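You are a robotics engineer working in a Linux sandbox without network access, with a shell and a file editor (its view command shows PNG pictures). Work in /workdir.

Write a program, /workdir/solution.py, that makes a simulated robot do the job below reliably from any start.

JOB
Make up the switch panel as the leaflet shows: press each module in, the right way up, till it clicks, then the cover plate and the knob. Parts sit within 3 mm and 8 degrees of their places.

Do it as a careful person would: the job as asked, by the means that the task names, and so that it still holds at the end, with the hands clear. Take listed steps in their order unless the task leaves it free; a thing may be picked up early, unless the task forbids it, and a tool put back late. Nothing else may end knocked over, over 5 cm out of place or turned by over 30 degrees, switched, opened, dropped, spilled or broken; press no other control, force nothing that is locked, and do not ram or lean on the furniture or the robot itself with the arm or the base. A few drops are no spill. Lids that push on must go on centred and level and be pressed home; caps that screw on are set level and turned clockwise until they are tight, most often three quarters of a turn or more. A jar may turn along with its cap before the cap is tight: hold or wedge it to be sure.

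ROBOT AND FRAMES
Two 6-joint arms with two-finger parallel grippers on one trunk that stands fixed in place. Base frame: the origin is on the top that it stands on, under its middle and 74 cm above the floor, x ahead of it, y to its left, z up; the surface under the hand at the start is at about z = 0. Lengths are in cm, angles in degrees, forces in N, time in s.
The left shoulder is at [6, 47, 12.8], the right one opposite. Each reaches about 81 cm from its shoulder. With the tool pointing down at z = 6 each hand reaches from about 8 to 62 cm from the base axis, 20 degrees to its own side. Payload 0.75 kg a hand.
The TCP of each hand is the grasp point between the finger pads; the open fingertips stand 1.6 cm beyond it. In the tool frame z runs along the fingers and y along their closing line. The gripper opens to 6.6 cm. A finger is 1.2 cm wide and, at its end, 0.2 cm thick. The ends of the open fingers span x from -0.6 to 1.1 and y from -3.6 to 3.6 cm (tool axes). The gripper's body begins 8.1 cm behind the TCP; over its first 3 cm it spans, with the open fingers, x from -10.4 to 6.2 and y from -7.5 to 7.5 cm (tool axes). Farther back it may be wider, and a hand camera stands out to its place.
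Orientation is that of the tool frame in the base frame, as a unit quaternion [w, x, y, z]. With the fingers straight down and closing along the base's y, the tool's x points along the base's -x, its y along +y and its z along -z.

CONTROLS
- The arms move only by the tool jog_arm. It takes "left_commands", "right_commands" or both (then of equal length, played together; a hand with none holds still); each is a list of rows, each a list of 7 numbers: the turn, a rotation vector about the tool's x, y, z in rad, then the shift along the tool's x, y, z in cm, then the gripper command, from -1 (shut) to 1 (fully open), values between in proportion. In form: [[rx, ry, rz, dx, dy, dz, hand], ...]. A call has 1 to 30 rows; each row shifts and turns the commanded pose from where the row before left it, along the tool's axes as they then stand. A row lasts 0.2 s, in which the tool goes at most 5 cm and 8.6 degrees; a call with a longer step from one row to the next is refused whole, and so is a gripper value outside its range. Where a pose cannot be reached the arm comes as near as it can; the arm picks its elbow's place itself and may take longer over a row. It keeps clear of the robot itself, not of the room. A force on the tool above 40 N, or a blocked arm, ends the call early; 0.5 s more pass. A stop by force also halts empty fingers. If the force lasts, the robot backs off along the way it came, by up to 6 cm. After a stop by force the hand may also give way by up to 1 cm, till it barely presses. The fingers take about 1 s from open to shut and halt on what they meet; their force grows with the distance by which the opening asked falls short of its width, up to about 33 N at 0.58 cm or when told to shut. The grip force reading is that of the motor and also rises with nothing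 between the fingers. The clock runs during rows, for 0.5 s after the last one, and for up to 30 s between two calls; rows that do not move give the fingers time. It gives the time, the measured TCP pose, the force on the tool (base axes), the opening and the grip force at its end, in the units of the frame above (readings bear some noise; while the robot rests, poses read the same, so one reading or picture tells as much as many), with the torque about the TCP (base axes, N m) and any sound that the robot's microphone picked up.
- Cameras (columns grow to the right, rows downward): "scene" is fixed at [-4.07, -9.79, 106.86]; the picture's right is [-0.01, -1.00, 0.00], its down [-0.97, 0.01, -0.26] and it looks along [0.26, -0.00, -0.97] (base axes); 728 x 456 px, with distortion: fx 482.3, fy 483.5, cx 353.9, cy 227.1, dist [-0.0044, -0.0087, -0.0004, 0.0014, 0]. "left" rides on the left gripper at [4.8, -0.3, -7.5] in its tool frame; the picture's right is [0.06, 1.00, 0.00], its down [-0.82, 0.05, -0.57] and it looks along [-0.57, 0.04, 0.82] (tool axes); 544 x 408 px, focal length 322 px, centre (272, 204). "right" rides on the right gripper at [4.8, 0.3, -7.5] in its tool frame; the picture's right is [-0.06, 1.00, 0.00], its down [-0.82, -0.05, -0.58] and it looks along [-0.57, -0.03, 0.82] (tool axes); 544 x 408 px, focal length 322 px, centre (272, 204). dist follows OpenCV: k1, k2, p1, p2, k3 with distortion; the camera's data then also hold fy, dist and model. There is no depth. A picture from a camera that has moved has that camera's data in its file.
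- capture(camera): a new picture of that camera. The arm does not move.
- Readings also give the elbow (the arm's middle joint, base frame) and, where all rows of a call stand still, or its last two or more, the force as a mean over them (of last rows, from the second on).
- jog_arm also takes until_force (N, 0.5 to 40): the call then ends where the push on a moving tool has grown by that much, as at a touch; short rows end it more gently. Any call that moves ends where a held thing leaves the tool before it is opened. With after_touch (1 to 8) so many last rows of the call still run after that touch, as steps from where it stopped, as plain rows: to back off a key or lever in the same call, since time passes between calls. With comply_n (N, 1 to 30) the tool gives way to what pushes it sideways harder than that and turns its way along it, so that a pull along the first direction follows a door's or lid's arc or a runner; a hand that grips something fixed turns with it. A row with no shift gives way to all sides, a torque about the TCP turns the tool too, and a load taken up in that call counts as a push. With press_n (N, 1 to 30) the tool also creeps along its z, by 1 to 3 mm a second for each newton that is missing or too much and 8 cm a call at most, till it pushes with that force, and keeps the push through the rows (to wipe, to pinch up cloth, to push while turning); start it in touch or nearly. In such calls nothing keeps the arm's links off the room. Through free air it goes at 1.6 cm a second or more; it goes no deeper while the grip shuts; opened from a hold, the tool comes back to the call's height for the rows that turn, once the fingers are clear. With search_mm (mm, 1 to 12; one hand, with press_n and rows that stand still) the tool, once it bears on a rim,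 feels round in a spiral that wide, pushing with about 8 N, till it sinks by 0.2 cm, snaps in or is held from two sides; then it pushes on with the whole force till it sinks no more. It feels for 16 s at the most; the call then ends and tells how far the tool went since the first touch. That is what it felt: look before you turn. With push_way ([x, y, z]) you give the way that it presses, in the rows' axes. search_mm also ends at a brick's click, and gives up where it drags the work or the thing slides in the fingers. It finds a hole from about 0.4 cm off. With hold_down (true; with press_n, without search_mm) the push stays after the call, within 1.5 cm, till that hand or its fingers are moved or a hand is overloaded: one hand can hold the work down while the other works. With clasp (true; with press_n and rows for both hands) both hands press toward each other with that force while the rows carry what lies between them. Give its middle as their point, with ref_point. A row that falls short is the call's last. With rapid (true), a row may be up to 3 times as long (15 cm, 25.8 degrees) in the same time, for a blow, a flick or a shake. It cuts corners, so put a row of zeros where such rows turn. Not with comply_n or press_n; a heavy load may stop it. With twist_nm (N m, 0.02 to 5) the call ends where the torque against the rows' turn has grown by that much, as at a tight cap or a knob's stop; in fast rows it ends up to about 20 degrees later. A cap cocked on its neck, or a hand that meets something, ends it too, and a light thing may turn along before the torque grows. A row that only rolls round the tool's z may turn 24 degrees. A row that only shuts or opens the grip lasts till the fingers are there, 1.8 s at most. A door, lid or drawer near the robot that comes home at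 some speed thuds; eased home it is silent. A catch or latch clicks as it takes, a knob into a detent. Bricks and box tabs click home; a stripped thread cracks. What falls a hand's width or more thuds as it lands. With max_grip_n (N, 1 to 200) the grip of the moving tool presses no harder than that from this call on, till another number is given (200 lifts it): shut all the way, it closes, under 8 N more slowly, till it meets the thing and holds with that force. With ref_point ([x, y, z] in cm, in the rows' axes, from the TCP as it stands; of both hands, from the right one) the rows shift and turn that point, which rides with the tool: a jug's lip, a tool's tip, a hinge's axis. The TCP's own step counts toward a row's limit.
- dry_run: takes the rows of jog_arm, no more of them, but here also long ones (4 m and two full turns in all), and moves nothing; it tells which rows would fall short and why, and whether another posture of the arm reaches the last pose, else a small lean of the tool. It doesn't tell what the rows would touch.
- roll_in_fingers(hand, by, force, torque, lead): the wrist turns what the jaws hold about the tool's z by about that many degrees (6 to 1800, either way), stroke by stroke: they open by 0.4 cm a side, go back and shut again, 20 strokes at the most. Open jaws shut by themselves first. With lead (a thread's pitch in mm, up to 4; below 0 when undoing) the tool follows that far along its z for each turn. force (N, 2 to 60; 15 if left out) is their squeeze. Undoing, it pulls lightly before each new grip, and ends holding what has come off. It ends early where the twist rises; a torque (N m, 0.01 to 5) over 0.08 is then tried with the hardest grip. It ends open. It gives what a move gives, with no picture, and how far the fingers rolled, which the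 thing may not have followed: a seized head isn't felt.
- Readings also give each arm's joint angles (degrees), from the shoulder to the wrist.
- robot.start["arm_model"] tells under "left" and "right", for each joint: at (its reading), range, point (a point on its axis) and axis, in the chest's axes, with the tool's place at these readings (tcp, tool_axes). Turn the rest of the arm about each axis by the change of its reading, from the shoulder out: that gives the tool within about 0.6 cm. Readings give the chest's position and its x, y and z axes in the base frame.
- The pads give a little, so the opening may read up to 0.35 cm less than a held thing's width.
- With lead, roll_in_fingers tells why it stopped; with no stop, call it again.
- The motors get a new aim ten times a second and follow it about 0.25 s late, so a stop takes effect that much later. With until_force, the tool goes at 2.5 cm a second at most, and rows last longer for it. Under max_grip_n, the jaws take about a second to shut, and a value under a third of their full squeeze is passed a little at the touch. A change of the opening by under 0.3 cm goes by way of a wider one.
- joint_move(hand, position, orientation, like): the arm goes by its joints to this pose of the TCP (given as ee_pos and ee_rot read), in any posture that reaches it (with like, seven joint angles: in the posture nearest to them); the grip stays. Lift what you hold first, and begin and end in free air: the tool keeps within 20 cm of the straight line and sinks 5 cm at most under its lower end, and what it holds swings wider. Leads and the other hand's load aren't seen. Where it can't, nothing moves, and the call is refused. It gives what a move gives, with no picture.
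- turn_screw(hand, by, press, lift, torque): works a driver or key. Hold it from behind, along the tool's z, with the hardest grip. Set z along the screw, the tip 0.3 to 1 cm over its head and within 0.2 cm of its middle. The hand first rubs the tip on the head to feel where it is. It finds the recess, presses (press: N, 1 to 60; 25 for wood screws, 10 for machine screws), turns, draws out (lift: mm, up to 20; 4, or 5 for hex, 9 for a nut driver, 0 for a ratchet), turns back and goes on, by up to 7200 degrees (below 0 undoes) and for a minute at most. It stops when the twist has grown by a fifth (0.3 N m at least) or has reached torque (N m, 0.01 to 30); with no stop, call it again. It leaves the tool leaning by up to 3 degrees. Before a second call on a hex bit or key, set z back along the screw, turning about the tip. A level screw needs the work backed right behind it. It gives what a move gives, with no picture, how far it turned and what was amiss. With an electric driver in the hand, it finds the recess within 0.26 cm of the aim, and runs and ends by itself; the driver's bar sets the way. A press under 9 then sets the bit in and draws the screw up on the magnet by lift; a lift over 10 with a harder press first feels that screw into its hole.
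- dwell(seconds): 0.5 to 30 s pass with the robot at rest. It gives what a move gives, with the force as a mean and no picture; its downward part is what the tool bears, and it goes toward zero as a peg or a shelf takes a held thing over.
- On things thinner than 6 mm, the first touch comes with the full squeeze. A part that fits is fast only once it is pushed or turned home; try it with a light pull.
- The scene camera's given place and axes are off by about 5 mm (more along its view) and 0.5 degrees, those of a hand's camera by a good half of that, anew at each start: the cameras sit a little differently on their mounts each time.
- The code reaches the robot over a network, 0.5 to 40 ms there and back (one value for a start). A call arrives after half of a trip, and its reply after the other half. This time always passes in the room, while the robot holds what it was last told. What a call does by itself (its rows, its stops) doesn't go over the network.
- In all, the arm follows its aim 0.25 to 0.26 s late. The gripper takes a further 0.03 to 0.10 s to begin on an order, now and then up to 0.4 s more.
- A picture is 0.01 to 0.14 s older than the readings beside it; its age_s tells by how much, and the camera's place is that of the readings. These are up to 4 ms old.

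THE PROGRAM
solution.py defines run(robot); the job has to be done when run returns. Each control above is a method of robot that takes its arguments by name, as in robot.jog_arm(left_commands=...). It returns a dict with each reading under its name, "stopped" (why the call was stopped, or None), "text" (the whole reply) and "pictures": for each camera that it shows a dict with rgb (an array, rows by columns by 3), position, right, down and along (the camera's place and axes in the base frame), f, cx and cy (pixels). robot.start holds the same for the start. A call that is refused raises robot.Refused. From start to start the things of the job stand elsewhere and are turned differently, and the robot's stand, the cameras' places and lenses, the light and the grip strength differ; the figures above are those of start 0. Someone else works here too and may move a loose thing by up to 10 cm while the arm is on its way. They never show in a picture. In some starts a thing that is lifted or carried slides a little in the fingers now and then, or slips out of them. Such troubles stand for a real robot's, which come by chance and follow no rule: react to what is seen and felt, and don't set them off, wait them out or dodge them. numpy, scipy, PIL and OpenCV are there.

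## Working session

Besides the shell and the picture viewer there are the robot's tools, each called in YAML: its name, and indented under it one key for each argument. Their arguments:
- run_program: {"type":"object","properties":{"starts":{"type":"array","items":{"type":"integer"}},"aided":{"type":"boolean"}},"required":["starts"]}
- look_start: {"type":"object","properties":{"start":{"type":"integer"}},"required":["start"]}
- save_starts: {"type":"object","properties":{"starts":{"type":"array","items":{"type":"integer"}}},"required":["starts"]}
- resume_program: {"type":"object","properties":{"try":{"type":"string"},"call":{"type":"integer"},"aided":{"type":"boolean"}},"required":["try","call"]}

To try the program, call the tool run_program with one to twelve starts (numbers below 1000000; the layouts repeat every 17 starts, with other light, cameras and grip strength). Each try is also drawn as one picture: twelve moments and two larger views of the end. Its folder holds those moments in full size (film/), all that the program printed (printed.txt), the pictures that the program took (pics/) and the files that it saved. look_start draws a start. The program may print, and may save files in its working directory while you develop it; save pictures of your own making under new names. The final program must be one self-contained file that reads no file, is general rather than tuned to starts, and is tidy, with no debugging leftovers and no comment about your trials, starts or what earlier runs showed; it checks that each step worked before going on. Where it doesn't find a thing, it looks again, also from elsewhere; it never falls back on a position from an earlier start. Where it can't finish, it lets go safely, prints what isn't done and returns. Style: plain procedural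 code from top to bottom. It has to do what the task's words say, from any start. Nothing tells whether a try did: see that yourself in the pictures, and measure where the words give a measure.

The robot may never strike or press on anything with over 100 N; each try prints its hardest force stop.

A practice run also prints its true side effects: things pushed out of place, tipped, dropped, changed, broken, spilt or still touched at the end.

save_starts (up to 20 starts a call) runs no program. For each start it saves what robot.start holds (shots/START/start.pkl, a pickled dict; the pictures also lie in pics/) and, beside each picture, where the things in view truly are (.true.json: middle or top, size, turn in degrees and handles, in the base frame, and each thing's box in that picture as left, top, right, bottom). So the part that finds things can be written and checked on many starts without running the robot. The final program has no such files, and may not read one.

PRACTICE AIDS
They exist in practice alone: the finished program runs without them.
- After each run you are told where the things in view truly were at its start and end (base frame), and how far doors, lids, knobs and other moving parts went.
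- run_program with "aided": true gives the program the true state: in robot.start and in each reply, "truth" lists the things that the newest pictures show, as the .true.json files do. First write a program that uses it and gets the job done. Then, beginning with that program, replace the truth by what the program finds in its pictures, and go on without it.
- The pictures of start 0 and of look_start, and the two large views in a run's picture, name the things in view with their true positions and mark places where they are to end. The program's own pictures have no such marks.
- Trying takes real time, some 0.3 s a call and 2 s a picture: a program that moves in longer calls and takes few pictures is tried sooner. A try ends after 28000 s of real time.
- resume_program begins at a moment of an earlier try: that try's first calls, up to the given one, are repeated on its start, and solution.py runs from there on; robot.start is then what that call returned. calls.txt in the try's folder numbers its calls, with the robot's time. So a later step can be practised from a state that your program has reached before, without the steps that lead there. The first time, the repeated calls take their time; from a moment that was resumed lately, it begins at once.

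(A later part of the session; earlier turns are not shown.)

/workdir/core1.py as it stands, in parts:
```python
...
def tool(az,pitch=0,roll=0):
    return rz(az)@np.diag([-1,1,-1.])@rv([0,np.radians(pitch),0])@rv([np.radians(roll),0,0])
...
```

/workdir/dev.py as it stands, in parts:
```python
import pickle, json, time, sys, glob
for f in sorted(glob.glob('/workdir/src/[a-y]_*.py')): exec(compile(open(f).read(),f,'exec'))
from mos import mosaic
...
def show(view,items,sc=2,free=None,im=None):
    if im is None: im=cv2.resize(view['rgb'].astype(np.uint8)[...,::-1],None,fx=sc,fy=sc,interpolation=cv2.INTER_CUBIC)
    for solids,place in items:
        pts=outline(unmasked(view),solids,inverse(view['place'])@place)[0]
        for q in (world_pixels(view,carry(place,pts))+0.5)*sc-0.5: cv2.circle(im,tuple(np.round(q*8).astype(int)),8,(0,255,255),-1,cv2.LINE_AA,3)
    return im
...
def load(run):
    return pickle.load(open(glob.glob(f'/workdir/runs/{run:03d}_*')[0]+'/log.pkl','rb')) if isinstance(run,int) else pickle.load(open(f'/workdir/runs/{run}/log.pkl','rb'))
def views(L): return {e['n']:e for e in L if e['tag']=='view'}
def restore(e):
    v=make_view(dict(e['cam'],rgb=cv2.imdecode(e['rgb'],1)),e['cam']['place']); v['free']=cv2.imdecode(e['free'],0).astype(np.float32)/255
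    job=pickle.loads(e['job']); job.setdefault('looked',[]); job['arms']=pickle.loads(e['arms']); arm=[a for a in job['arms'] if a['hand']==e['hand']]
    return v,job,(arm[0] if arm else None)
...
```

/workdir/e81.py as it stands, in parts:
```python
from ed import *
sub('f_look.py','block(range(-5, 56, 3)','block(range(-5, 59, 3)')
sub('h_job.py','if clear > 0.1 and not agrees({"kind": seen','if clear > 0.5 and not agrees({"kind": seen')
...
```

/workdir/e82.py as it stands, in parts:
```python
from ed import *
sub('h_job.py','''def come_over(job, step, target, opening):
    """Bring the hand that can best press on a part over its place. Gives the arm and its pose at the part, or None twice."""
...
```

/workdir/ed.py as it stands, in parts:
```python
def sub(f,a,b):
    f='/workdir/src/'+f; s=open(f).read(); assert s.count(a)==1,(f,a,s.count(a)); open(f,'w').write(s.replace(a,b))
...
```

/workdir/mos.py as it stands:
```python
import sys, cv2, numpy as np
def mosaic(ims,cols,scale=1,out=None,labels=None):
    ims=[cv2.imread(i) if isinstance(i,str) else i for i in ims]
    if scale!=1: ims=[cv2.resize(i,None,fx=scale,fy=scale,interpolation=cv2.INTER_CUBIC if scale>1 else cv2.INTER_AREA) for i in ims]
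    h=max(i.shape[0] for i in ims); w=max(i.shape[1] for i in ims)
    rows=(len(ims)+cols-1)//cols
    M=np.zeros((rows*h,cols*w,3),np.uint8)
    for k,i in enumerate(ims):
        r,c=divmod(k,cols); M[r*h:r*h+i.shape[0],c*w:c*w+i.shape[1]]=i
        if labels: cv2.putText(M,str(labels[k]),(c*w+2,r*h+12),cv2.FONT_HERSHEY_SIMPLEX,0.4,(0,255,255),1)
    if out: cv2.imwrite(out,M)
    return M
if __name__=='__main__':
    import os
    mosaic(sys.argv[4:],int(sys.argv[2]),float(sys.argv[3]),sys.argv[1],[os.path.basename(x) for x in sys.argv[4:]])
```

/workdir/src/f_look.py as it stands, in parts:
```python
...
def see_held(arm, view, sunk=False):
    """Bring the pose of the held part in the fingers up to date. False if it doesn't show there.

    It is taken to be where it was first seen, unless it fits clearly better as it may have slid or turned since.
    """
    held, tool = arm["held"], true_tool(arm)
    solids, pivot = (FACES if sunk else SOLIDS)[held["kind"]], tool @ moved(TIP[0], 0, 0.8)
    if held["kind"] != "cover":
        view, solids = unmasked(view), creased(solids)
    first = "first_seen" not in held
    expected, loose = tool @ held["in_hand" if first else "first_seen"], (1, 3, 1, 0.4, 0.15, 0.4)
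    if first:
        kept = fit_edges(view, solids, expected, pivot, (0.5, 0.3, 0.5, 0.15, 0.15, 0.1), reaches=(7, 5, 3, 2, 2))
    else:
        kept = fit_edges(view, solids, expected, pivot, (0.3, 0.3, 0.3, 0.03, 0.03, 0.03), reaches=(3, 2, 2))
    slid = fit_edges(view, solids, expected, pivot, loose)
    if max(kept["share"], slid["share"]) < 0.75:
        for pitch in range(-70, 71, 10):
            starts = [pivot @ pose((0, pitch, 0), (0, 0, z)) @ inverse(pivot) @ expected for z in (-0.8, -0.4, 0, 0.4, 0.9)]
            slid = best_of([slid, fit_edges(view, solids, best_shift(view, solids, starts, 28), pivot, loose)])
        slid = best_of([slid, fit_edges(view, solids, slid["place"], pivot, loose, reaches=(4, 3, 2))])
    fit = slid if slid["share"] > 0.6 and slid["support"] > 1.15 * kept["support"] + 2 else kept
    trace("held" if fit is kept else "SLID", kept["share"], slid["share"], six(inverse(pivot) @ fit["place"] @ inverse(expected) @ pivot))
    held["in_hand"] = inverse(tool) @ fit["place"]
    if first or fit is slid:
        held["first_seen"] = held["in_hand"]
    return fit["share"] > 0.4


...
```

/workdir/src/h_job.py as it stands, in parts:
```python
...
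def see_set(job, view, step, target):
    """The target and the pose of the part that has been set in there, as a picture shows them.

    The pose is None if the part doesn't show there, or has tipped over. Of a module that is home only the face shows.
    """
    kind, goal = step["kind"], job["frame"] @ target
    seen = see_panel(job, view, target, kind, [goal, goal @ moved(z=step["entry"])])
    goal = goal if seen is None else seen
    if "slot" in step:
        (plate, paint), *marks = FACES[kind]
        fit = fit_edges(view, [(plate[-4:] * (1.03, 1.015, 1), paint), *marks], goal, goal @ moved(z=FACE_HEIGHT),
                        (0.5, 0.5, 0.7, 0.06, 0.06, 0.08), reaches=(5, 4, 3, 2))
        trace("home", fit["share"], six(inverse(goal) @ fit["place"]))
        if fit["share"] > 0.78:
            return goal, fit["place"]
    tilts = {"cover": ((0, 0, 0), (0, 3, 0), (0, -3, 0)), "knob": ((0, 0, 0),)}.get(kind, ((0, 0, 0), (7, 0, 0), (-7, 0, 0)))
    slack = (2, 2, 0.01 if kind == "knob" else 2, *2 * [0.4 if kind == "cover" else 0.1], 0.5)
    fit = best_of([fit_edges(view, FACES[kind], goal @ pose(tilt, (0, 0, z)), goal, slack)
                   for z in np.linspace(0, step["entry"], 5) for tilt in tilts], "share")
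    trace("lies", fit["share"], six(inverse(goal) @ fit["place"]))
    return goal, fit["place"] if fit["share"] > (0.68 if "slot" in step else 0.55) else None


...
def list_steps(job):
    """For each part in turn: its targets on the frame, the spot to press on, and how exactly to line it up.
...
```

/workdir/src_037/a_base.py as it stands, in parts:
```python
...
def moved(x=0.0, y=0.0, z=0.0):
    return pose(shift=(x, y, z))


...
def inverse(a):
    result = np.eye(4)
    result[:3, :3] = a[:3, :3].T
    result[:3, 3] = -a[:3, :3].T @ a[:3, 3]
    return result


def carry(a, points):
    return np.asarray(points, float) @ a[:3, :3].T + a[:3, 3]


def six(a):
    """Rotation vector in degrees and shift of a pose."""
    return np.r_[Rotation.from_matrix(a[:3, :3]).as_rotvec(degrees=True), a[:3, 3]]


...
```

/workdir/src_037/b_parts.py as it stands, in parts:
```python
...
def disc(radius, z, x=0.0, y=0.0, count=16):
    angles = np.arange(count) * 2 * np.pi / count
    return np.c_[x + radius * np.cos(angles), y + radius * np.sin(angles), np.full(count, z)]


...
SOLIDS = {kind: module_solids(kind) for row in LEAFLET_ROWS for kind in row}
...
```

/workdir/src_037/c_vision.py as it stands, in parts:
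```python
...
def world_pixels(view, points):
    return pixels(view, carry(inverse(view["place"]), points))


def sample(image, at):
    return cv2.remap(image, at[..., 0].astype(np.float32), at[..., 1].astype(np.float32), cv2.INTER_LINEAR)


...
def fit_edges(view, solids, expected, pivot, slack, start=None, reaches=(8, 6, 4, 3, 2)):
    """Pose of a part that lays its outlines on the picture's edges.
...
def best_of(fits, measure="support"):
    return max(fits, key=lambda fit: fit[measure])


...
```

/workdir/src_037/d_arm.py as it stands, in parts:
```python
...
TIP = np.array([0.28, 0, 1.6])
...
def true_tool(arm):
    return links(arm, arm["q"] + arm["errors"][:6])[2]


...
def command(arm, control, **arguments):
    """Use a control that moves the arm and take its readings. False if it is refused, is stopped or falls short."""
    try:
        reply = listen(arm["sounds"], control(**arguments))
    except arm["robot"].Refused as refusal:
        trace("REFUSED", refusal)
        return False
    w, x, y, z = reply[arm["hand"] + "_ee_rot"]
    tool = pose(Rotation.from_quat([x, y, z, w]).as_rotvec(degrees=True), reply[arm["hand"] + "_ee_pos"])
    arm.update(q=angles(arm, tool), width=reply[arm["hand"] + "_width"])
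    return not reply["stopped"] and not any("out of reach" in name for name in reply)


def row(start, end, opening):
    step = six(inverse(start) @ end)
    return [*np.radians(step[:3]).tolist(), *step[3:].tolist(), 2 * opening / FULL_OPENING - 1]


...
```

View /workdir/v/a.png

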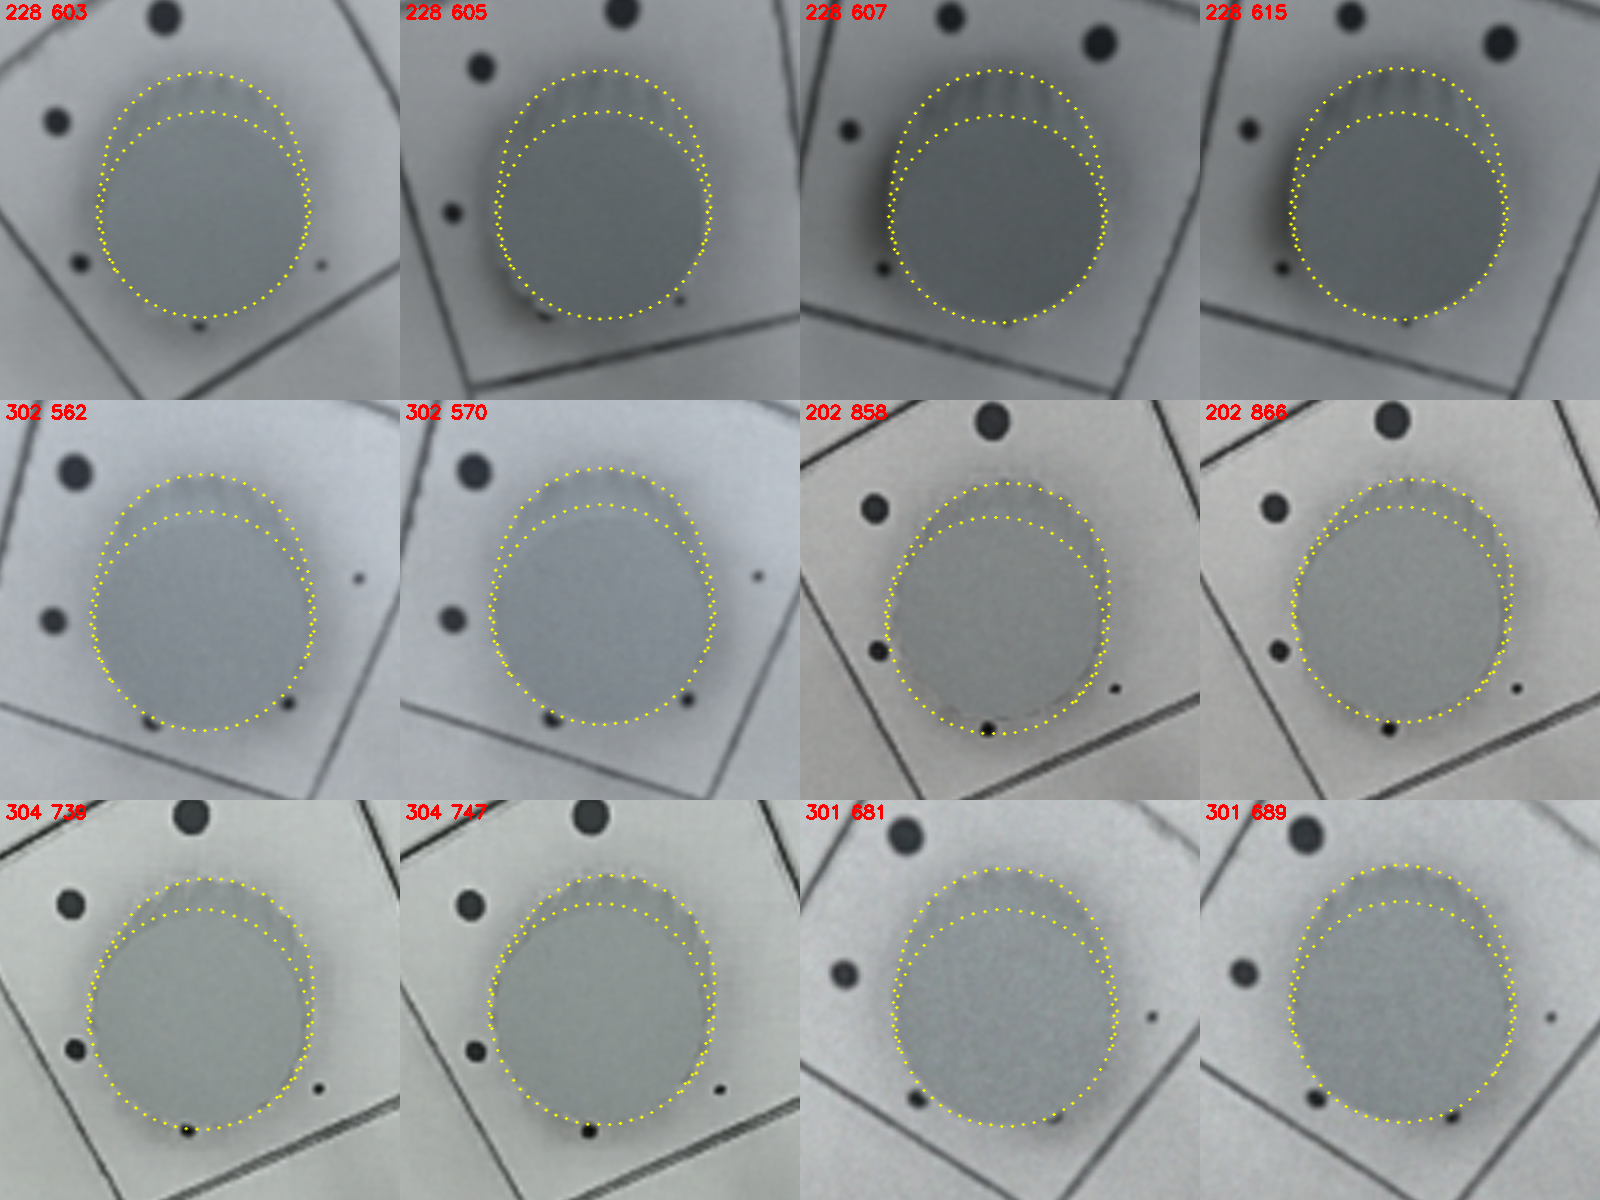

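```bash
cd /workdir && cat > t85.py <<'EOF'
exec(open("dev.py").read())
import os
out=[]
def trace(*a):
    if a[0]=="lies": out.append(a[1])
def ratio(view,goal):
    top, plate = (np.median(sample(view["smooth"], world_pixels(view, carry(goal, ring))[None])) for ring in (disc(0.8, 1.6), disc(2.1, 0)))
    return top/plate
for run in sys.argv[1:]:
    if not os.path.exists(f"runs/{run}/log.pkl"): continue
    L=load(run); V=views(L); step=None; row=[]
    for l in open(f"runs/{run}/trace.txt"):
        w=l.split()
        if len(w)>3 and w[2]=="STEP": step=w[3]
        if len(w)>3 and (w[2]=="lies" and step in("knob","cover") or w[2]=="home" and step=="regulator") and int(w[0]) in V:
            v,job,arm=restore(V[int(w[0])]); st=list_steps(job)[-1]
            if step=="regulator": job["slots"][6]["home"]=True
            out.clear(); g,p=see_set(job,v,st,st["targets"][0])
            px=world_pixels(v,carry(g,disc(2.1,0)))
            if sample(v["free"],px[None]).mean()>0.9: row.append(f"{step[0]} {ratio(v,g):.2f}/{out[0]:.2f}")
    print(run,*row,sep=" | ")
EOF
(python3 t85.py $(ls runs | grep ^038) > v/o1.txt & python3 t85.py $(ls runs | grep -E "^03[27]") > v/o2.txt; wait); cat v/o1.txt v/o2.txt
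```

```text
038_start202 | r 0.98/0.18 | r 0.99/0.20 | k 0.78/0.62 | k 0.78/0.65
038_start228 | r 0.89/0.17 | r 0.89/0.16 | k 0.75/0.46 | k 0.73/0.43 | k 0.72/0.64 | k 0.71/0.66
038_start300 | r 0.98/0.17 | r 0.97/0.18 | k 0.80/0.89 | k 0.80/0.82
038_start301 | r 0.96/0.16 | r 0.96/0.16 | k 0.77/0.62 | k 0.77/0.64
038_start302 | r 0.99/0.17 | r 0.97/0.15 | k 0.78/0.58 | k 0.78/0.56
038_start303 | r 0.99/0.17 | r 0.99/0.22 | k 0.80/0.89 | k 0.78/0.94
038_start304 | r 0.98/0.18 | r 0.98/0.19 | k 0.79/0.64 | k 0.79/0.67
038_start305 | r 0.91/0.13 | r 0.92/0.11 | k 0.74/0.63 | k 0.74/0.68
038_start306 | r 0.94/0.16 | r 0.93/0.22 | k 0.74/0.74 | k 0.75/0.78
038_start307 | r 0.90/0.15 | r 0.90/0.13 | k 0.75/0.68 | k 0.74/0.73
038_start308 | r 0.91/0.19 | r 0.91/0.15 | k 0.80/0.74 | k 0.80/0.69
038_start309 | r 0.98/0.20 | r 0.99/0.19 | k 0.77/0.82 | k 0.78/0.92
032_start100 | r 0.99/0.18 | r 0.99/0.18
032_start101 | r 0.92/0.07 | r 0.91/0.07 | k 0.78/0.68 | k 0.77/0.69
032_start102 | r 0.91/0.17 | r 0.91/0.21 | k 0.74/0.69 | k 0.75/0.83
032_start103 | r 0.92/0.14 | r 0.91/0.13 | k 0.74/0.56 | k 0.73/0.55
032_start104 | r 0.91/0.13 | r 0.91/0.16 | k 0.77/0.70 | k 0.76/0.75
032_start105 | r 0.98/0.22 | r 0.99/0.16 | k 0.78/0.88 | k 0.78/0.92
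032_start106 | r 0.91/0.14 | r 0.91/0.16 | k 0.74/0.72 | k 0.74/0.65
032_start107 | r 0.94/0.15 | r 0.94/0.12 | k 0.75/0.67 | k 0.75/0.72
032_start108 | r 0.93/0.17 | r 0.94/0.14 | k 0.75/0.66 | k 0.75/0.77
032_start109 | r 0.89/0.20 | r 0.90/0.15 | k 0.71/0.61 | k 0.70/0.64
032_start110 | r 0.91/0.14 | r 0.91/0.13 | k 0.76/0.74 | k 0.77/0.76
032_start111 | r 0.89/0.15 | r 0.90/0.14 | k 0.78/0.65 | k 0.77/0.75
037_start100 | r 0.98/0.21 | r 0.98/0.25 | k 0.82/0.88 | k 0.80/0.79
037_start202 | r 0.98/0.23 | r 0.98/0.18 | k 0.85/0.93 | k 0.83/0.92
037_start203 | r 0.92/0.16 | r 0.91/0.17 | k 0.75/0.70 | k 0.74/0.82
037_start207 | r 0.98/0.24 | r 0.98/0.21 | k 0.79/0.89 | k 0.78/0.91
037_start210 | r 0.94/0.14 | r 0.94/0.16 | k 0.73/0.73 | k 0.74/0.74
037_start223 | r 0.92/0.19 | r 0.91/0.21 | k 0.76/0.66 | k 0.76/0.66
037_start228 | r 0.89/0.18 | r 0.89/0.18
037_start232 | r 0.97/0.20 | r 0.96/0.19 | k 0.81/0.93 | k 0.81/0.83
037_start235 | r 0.98/0.18 | r 0.98/0.19 | k 0.80/0.92 | k 0.79/0.91
037_start259 | r 0.90/0.18 | r 0.89/0.18 | k 0.74/0.70 | k 0.74/0.64
037_start267 | r 0.98/0.14 | r 0.97/0.17 | k 0.84/0.88 | k 0.84/0.86
037_start274 | r 0.92/0.17 | r 0.90/0.19 | k 0.77/0.69 | k 0.77/0.65
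```

```bash
cd /workdir && awk '$1>=478 && $1<=535' runs/038_start303/trace.txt | cut -c1-150; awk '$1>=530 && $1<=565' runs/038_start308/trace.txt | cut -c1-150
```

```text
 481  774.9 panel 0.92 [-0.07  0.06 -0.36 -0.03  0.05  0.05]
 481  774.9 home 0.96 [-0.05  0.57  0.01  0.04 -0.02 -0.09]
 481  774.9 STEP cover
 481  774.9 plan cover 6.25 right [ 38.4 -20.2] 2.70 [ 12.56  -0.   179.56  -0.15   0.     1.38] [27.64  5.1   7.4 ] 0
 484  783.8 track cover 1.00 [ 0.04 -0.1   0.61  0.33  0.25 -0.19]
 486  786.1 track cover 1.00 [ 0.11  0.25  0.2   0.   -0.03 -0.01]
 487  788.0 grasp [0.12 0.04 0.08]
 488  789.0 width 2.57 2.70
 490  791.9 SLID 0.36 0.80 [ 0.05  0.   -0.22 -1.12  0.    0.87]
 490  791.9 plan cover 5.39 right held 2.70 [ 12.55   0.11 179.35   1.2    0.     1.96] [27.64  5.1   7.4 ] 0
 492  794.8 held 0.68 0.86 [ 0.02  0.05  0.02 -0.    0.    0.  ]
 492  794.8 panel 0.89 [-0.    0.23  0.03  0.02  0.04 -0.02]
 492  794.8 miss [-1.12  0.35 -0.28 -0.17 -0.41  4.  ]
 497  803.2 held 0.80 0.80 [-0.01  0.05 -0.01 -0.01 -0.    0.  ]
 497  803.2 panel 0.83 [ 0.   -0.05 -0.11  0.04  0.01  0.  ]
 497  803.2 miss [-0.06  0.11  0.27 -0.03 -0.02 -0.09]
 499  805.3 held 0.81 0.80 [-0.03  0.04  0.01 -0.01 -0.   -0.  ]
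 499  805.3 panel 0.66 [ 0.14 -0.09 -0.32  0.07  0.06 -0.07]
 499  805.3 lowered [-0.08 -0.01  1.14 -0.07 -0.01  1.14] [0.16 0.51 0.36]
 503  810.1 panel 0.94 [-0.07  0.05 -0.15  0.06 -0.03  0.09]
 503  810.1 lies 1.00 [-0.06  4.01  0.15  1.03 -0.04  0.44]
 508  818.8 press 3 [0.1  0.16 0.17]
 509  820.7 press 4 [0.1  0.16 0.18]
 510  826.0 rubbed [0.3  1.14 0.24]
 514  829.8 panel 0.92 [-0.06  0.04 -0.21  0.07 -0.04  0.09]
 514  829.8 lies 1.00 [-0.04  4.08  0.16  0.83 -0.05  0.45]
 518  836.5 press 3 [0.01 0.04 0.17]
 519  838.5 press 4 [0.01 0.04 0.17]
 520  843.8 extra jog_arm {'heard': 'snap'}
 520  843.8 rubbed [ 0.01  0.7  -0.4 ]
 524  847.5 panel 0.90 [-0.06 -0.01 -0.09  0.08 -0.05  0.08]
 524  847.5 lies 0.87 [ 0.13 -0.17  0.24 -0.1  -0.06 -0.19]
 524  847.5 STEP knob
 525  847.5 dry every row is in reach
 525  847.5 plan knob 5.47 left [19.43 34.8 ] 2.36 [ -4.19  -7.25 -59.9    0.06  -0.11   1.93] [31.39 -1.59  6.75] 2
 528  856.0 track knob 0.95 [ 0.14  0.02  0.    0.    0.   -0.  ]
 529  856.0 dry every row is in reach
 531  858.5 track knob 0.81 [-0.14 -0.12  0.    0.01 -0.04  0.02]
 532  860.5 grasp [ 0.14 -0.04  0.05]
 533  861.4 width 2.24 2.36
 535  864.3 held 0.76 0.80 [-0.21  0.16 -0.01 -0.01 -0.02  0.03]
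 535  864.3 plan knob 5.49 left held 2.36 [ -4.46  -7.29 -59.92  -0.     0.05   1.84] [31.39 -1.59  6.75] 2
 532  903.5 panel 0.94 [-0.18  0.18  0.04  0.03  0.01  0.06]
 532  903.5 home 0.98 [-0.15 -0.33 -0.08  0.02 -0.01 -0.03]
 532  903.5 STEP cover
 532  903.5 plan cover 5.00 right [ 36.42 -32.73] 2.70 [  0.    -0.   180.    -0.28   0.     1.35] [27.68 -4.8   7.4 ] 0
 534  906.3 track cover 1.00 [-0.27 -0.12 -0.33  0.   -0.13  0.02]
 536  908.6 track cover 1.00 [ 0.2  -0.02  0.02  0.02 -0.    0.  ]
 537  910.5 grasp [ 0.01  0.1  -0.02]
 538  911.7 width 2.59 2.70
 540  914.4 SLID 0.36 0.78 [-0.1  -0.37 -0.15 -1.19 -0.    0.53]
 540  914.4 plan cover 5.01 right held 2.70 [ -0.58  -0.16 179.85   0.92  -0.01   1.89] [27.68 -4.8   7.4 ] 0
 542  917.6 SLID 0.69 0.92 [ 0.01  0.04 -0.02  1.29 -0.    0.01]
 542  917.6 panel 0.93 [ 0.03  0.06 -0.01  0.04  0.05  0.04]
 542  917.6 miss [-1.59  0.61  0.1  -0.15 -1.61  4.16]
 545  922.3 held 0.99 0.99 [ 0.    0.02 -0.02 -0.   -0.   -0.01]
 545  922.3 panel 0.79 [-0.25  0.2  -0.14  0.04 -0.    0.07]
 545  922.3 miss [ 0.38 -0.05  0.1  -0.04  0.09 -0.09]
 548  926.3 held 0.97 0.99 [-0.    0.02 -0.02 -0.   -0.   -0.01]
 548  926.3 panel 0.80 [-0.31  0.22 -0.1   0.06 -0.    0.05]
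 548  926.3 miss [ 0.37 -0.14 -0.1   0.02  0.04 -0.1 ]
 550  928.5 held 0.99 1.00 [ 0.01  0.04 -0.01 -0.   -0.   -0.01]
 550  928.5 panel 0.72 [-0.11 -0.01 -0.14  0.08 -0.    0.05]
 550  928.5 lowered [-0.07 -0.07  0.96 -0.07 -0.06  0.96] [-0.05  0.53 -0.12]
 554  933.0 panel 0.97 [-0.33 -0.08 -0.06  0.07  0.    0.1 ]
 554  933.0 lies 1.00 [ 0.13  0.29  0.19  0.02 -0.02 -0.04]
 558  939.8 extra jog_arm {'heard': 'snap'}
 558  939.8 press 8 [-0.01  0.08 -0.11]
 562  943.6 panel 0.97 [-0.32 -0.06 -0.12  0.05  0.    0.11]
 562  943.6 lies 0.93 [ 0.06 -0.33  0.24 -0.14 -0.05 -0.17]
 562  943.6 STEP knob
 562  943.6 plan knob 10.83 left [29.25 21.41] 2.36 [-18.82 -18.82 -88.56   0.     0.19   1.92] [ 31.34 -11.54   6.75] 3
```

```bash
cd /workdir && cat > t86.py <<'EOF'
exec(open("dev.py").read())
ims=[]
for run,ns in (("038_start303",(490,492,497)),("038_start304",(603,)),("038_start308",(540,542))):
    L=load(run); V=views(L)
    for n in ns:
        v,job,arm=restore(V[n]); held,tool=arm["held"],true_tool(arm); pivot=tool@moved(TIP[0],0,0.8)
        exp=tool@held.get("first_seen",held["in_hand"]); loose=(1,3,1,0.4,0.15,0.4)
        fits=[fit_edges(v,SOLIDS["cover"],exp@moved(x=x),pivot,loose) for x in (0,-1.29,1.29)]
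        fits+=[fit_edges(v,SOLIDS["cover"],f["place"]@moved(x=x),pivot,loose) for f in fits[:1] for x in (-1.29,1.29)]
        print(run,n); [print("   ",round(f["share"],2),round(f["support"]),six(inverse(pivot)@f["place"]@inverse(exp)@pivot)) for f in fits]
        ims.append(show(v,[(SOLIDS["cover"],best_of(fits)["place"])],1))
mosaic(ims,3,1.0,'v/a.png')
EOF
python3 t86.py; grep -h -A40 "STEP cover" runs/03[0-8]_*/trace.txt | grep -E " (SLID|held) " | head -150 | awk '{print $3, int(($3=="held"?$4:$5)*20)/20}' | sort | uniq -c
```

```text
038_start303 490
    0.8 12 [ 0.05  0.   -0.22 -1.12  0.    0.87]
    0.8 12 [ 0.06  0.3  -0.2  -1.26  0.    0.91]
    1.0 15 [ 0.03 -0.15 -0.22  0.22 -0.    0.68]
    0.68 10 [ 0.08  0.32 -0.2  -2.54  0.01  1.09]
    0.99 15 [ 0.04  0.19 -0.2   0.08 -0.    0.71]
038_start303 492
    0.69 9 [-0.07  0.3  -0.01 -0.13 -0.    0.03]
    0.58 7 [-0.08  0.33  0.02 -1.27  0.    0.2 ]
    0.87 12 [-0.09  0.21  0.    1.2  -0.01 -0.16]
    0.56 7 [-0.01  0.4  -0.   -1.41  0.    0.22]
    0.86 12 [-0.06  0.26  0.01  1.17 -0.01 -0.16]
038_start303 497
    0.8 12 [ 0.01  0.35  0.01 -0.14 -0.    0.03]
    0.68 10 [-0.04  0.41  0.02 -1.27  0.    0.2 ]
    1.0 15 [ 0.01  0.25  0.01  1.19 -0.01 -0.17]
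    0.66 10 [-0.04  0.37  0.01 -1.42  0.    0.22]
    1.0 15 [ 0.02  0.3   0.01  1.17 -0.01 -0.16]
038_start304 603
    0.76 11 [ 0.07 -0.26 -0.34 -1.09  0.    0.65]
    0.76 11 [ 0.02  0.1  -0.35 -1.25  0.    0.69]
    0.94 13 [ 0.08 -0.44 -0.32  0.28  0.    0.46]
    0.61 8 [ 0.03  0.07 -0.35 -2.36  0.01  0.85]
    0.96 14 [ 0.05 -0.1  -0.35  0.13  0.    0.49]
038_start308 540
    0.78 11 [-0.1  -0.37 -0.15 -1.19 -0.    0.53]
    0.78 12 [-0.12 -0.1  -0.15 -1.29 -0.    0.54]
    1.0 15 [-0.09 -0.53 -0.16  0.17 -0.    0.53]
    0.64 9 [-0.12 -0.13 -0.15 -2.44  0.    0.54]
    1.0 15 [-0.1  -0.34 -0.16  0.1  -0.01  0.54]
038_start308 542
    0.71 10 [-0.01  0.24 -0.02 -0.09  0.    0.01]
    0.57 7 [ 0.04  0.15  0.02 -1.29  0.01  0.  ]
    0.92 13 [ 0.01  0.02 -0.02  1.3  -0.    0.01]
    0.58 7 [ 0.02  0.18  0.01 -1.38  0.01  0.  ]
    0.91 13 [ 0.03  0.04 -0.01  1.29 -0.    0.01]
      2 SLID 0.8
      1 held 0.5
      1 held 0.55
      3 held 0.6
     14 held 0.65
      5 held 0.7
      8 held 0.75
      2 held 0.8
      3 held 0.85
      9 held 0.9
     47 held 0.95
     24 held 1
      1 plan 10.45
      1 plan 10.95
      1 plan 11.05
     16 plan 5
      2 plan 5.2
      1 plan 5.25
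      1 plan 5.45
      1 plan 5.85
      2 plan 5.95
      1 plan 7.55
      1 plan 8
      1 plan 8.7
      1 plan 8.85
      1 plan 9.15
```

View /workdir/v/a.png

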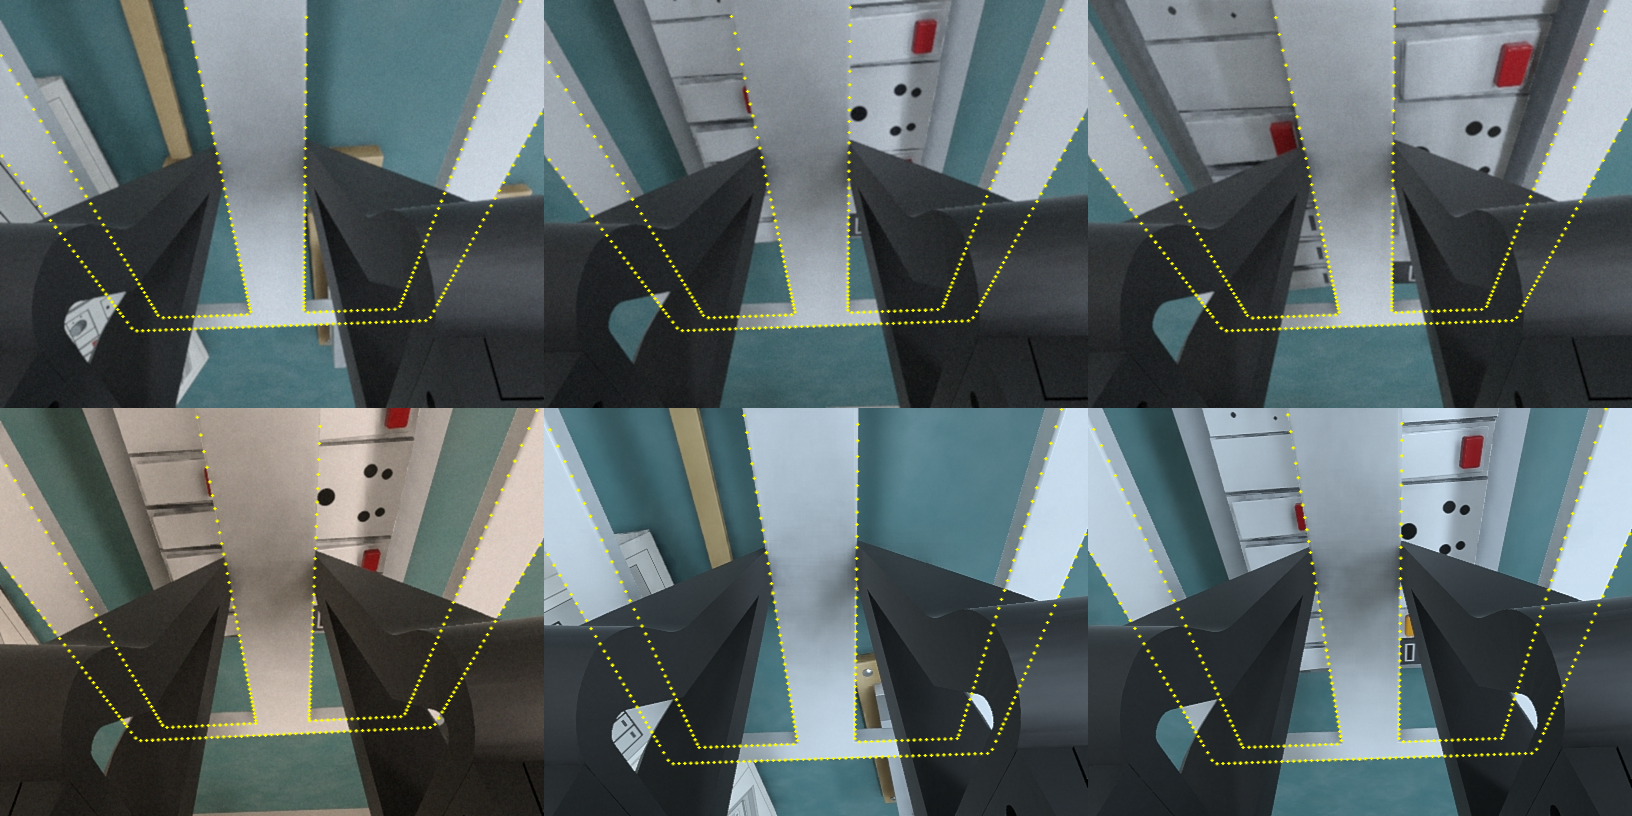

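```bash
cd /workdir && cat > e83.py <<'EOF'
from ed import *
sub('f_look.py','''    slid = fit_edges(view, solids, expected, pivot, loose)
''','''    slid = best_of([fit_edges(view, solids, expected, pivot, loose, expected @ moved(x=x))
                    for x in ((0, -1.3, 1.3) if held["kind"] == "cover" else (0,))])
''')
sub('f_look.py','''    It is taken to be where it was first seen, unless it fits clearly better as it may have slid or turned since.
''','''    It is taken to be where it was first seen, unless it fits clearly better as it may have slid or turned since.
    The two edges of the cover plate's end bar look alike, so that fit is also tried a bar's width to either side.
''')
sub('h_job.py','''(0.68 if "slot" in step else 0.55) else None''','''{"knob": 0.36, "cover": 0.55}.get(kind, 0.68) else None''')
EOF
python3 e83.py && cat > t87.py <<'EOF'
exec(open("dev.py").read())
for run,ns in (("038_start303",(490,)),("038_start304",(603,)),("038_start308",(540,)),):
    L=load(run); V=views(L)
    for n in ns:
        v,job,arm=restore(V[n]); see_held(arm,v)
for run in ("038_start300","038_start301","038_start306","038_start309"):
    L=load(run); V=views(L)
    for n in sorted(V):
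        if V[n]["hand"] is None: continue
        arms=pickle.loads(V[n]["arms"])
        if any(a["held"] and a["held"]["kind"]=="cover" for a in arms):
            v,job,arm=restore(V[n]); print(run,n,end=" "); see_held(arm,v)
EOF
python3 t87.py; cat > tidy.py <<'EOF'
import ast,glob,re,sys
src="".join(open(f).read()+"\n" for f in sorted(glob.glob("src/[a-y]_*.py")))
drop=set()
for node in ast.walk(ast.parse(src)):
    if isinstance(node,ast.Expr) and isinstance(node.value,ast.Call) and getattr(node.value.func,"id","")=="trace":
        drop|=set(range(node.lineno,node.end_lineno+1))
out="\n".join(l for i,l in enumerate(src.split("\n"),1) if i not in drop).replace(" as refusal","")
out=re.sub(r"\n+(# -{20})",r"\n\n\n\1",out).rstrip()+"\n"
assert "trace" not in out
compile(out,"x","exec"); open(sys.argv[1],"w").write(out); print(len(out.split("\n")),"lines; longest",max(map(len,out.split("\n"))))
EOF
python3 tidy.py final.py; python3 -m pyflakes final.py 2>&1 | head; bash build.sh
```

```text
SLID 0.36 1.00 [ 0.05  0.17 -0.2   0.09 -0.    0.71]
SLID 0.29 0.97 [ 0.02  0.04 -0.35  0.07 -0.    0.5 ]
SLID 0.36 1.00 [-0.11 -0.31 -0.16  0.09 -0.01  0.54]
038_start300 464 held 1.00 1.00 [-0.09 -0.17 -0.12 -0.05 -0.01  0.04]
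038_start300 466 held 0.94 0.96 [-0.05  0.01 -0.02  0.   -0.    0.  ]
038_start300 473 held 0.99 0.99 [-0.04  0.05 -0.01  0.   -0.   -0.  ]
038_start300 475 held 1.00 1.00 [-0.06  0.03 -0.03  0.   -0.    0.  ]
038_start301 633 held 0.95 0.95 [-0.38 -0.06 -0.16 -0.09 -0.01  0.02]
038_start301 635 held 0.93 0.92 [-0.01 -0.04  0.04  0.01 -0.    0.  ]
038_start301 639 held 0.97 0.97 [-0.02 -0.02  0.04  0.01 -0.    0.  ]
038_start301 641 held 0.96 0.97 [-0.03 -0.02  0.05  0.01 -0.    0.  ]
038_start301 643 held 0.99 1.00 [-0.   -0.01  0.06  0.01 -0.    0.  ]
038_start306 529 held 1.00 1.00 [-0.07 -0.25 -0.11  0.01 -0.01  0.  ]
038_start306 531 held 0.96 0.99 [-0.01 -0.02 -0.02  0.   -0.    0.  ]
038_start306 534 held 1.00 1.00 [-0.01 -0.01 -0.03  0.01 -0.   -0.  ]
038_start306 536 held 1.00 1.00 [-0.02  0.01 -0.02  0.   -0.   -0.  ]
038_start309 464 held 0.97 0.98 [-0.39 -0.11 -0.08 -0.01  0.   -0.02]
038_start309 466 held 0.91 0.93 [-0.05  0.05 -0.02  0.   -0.   -0.  ]
038_start309 475 held 0.93 0.94 [-0.01  0.06 -0.05  0.   -0.   -0.  ]
038_start309 479 held 0.93 0.94 [-0.02  0.06 -0.06  0.   -0.   -0.01]
038_start309 481 held 1.00 1.00 [-0.01  0.08 -0.09 -0.    0.   -0.01]
2103 lines; longest 136
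python3.13: No module named pyflakes
2167 solution.py
```

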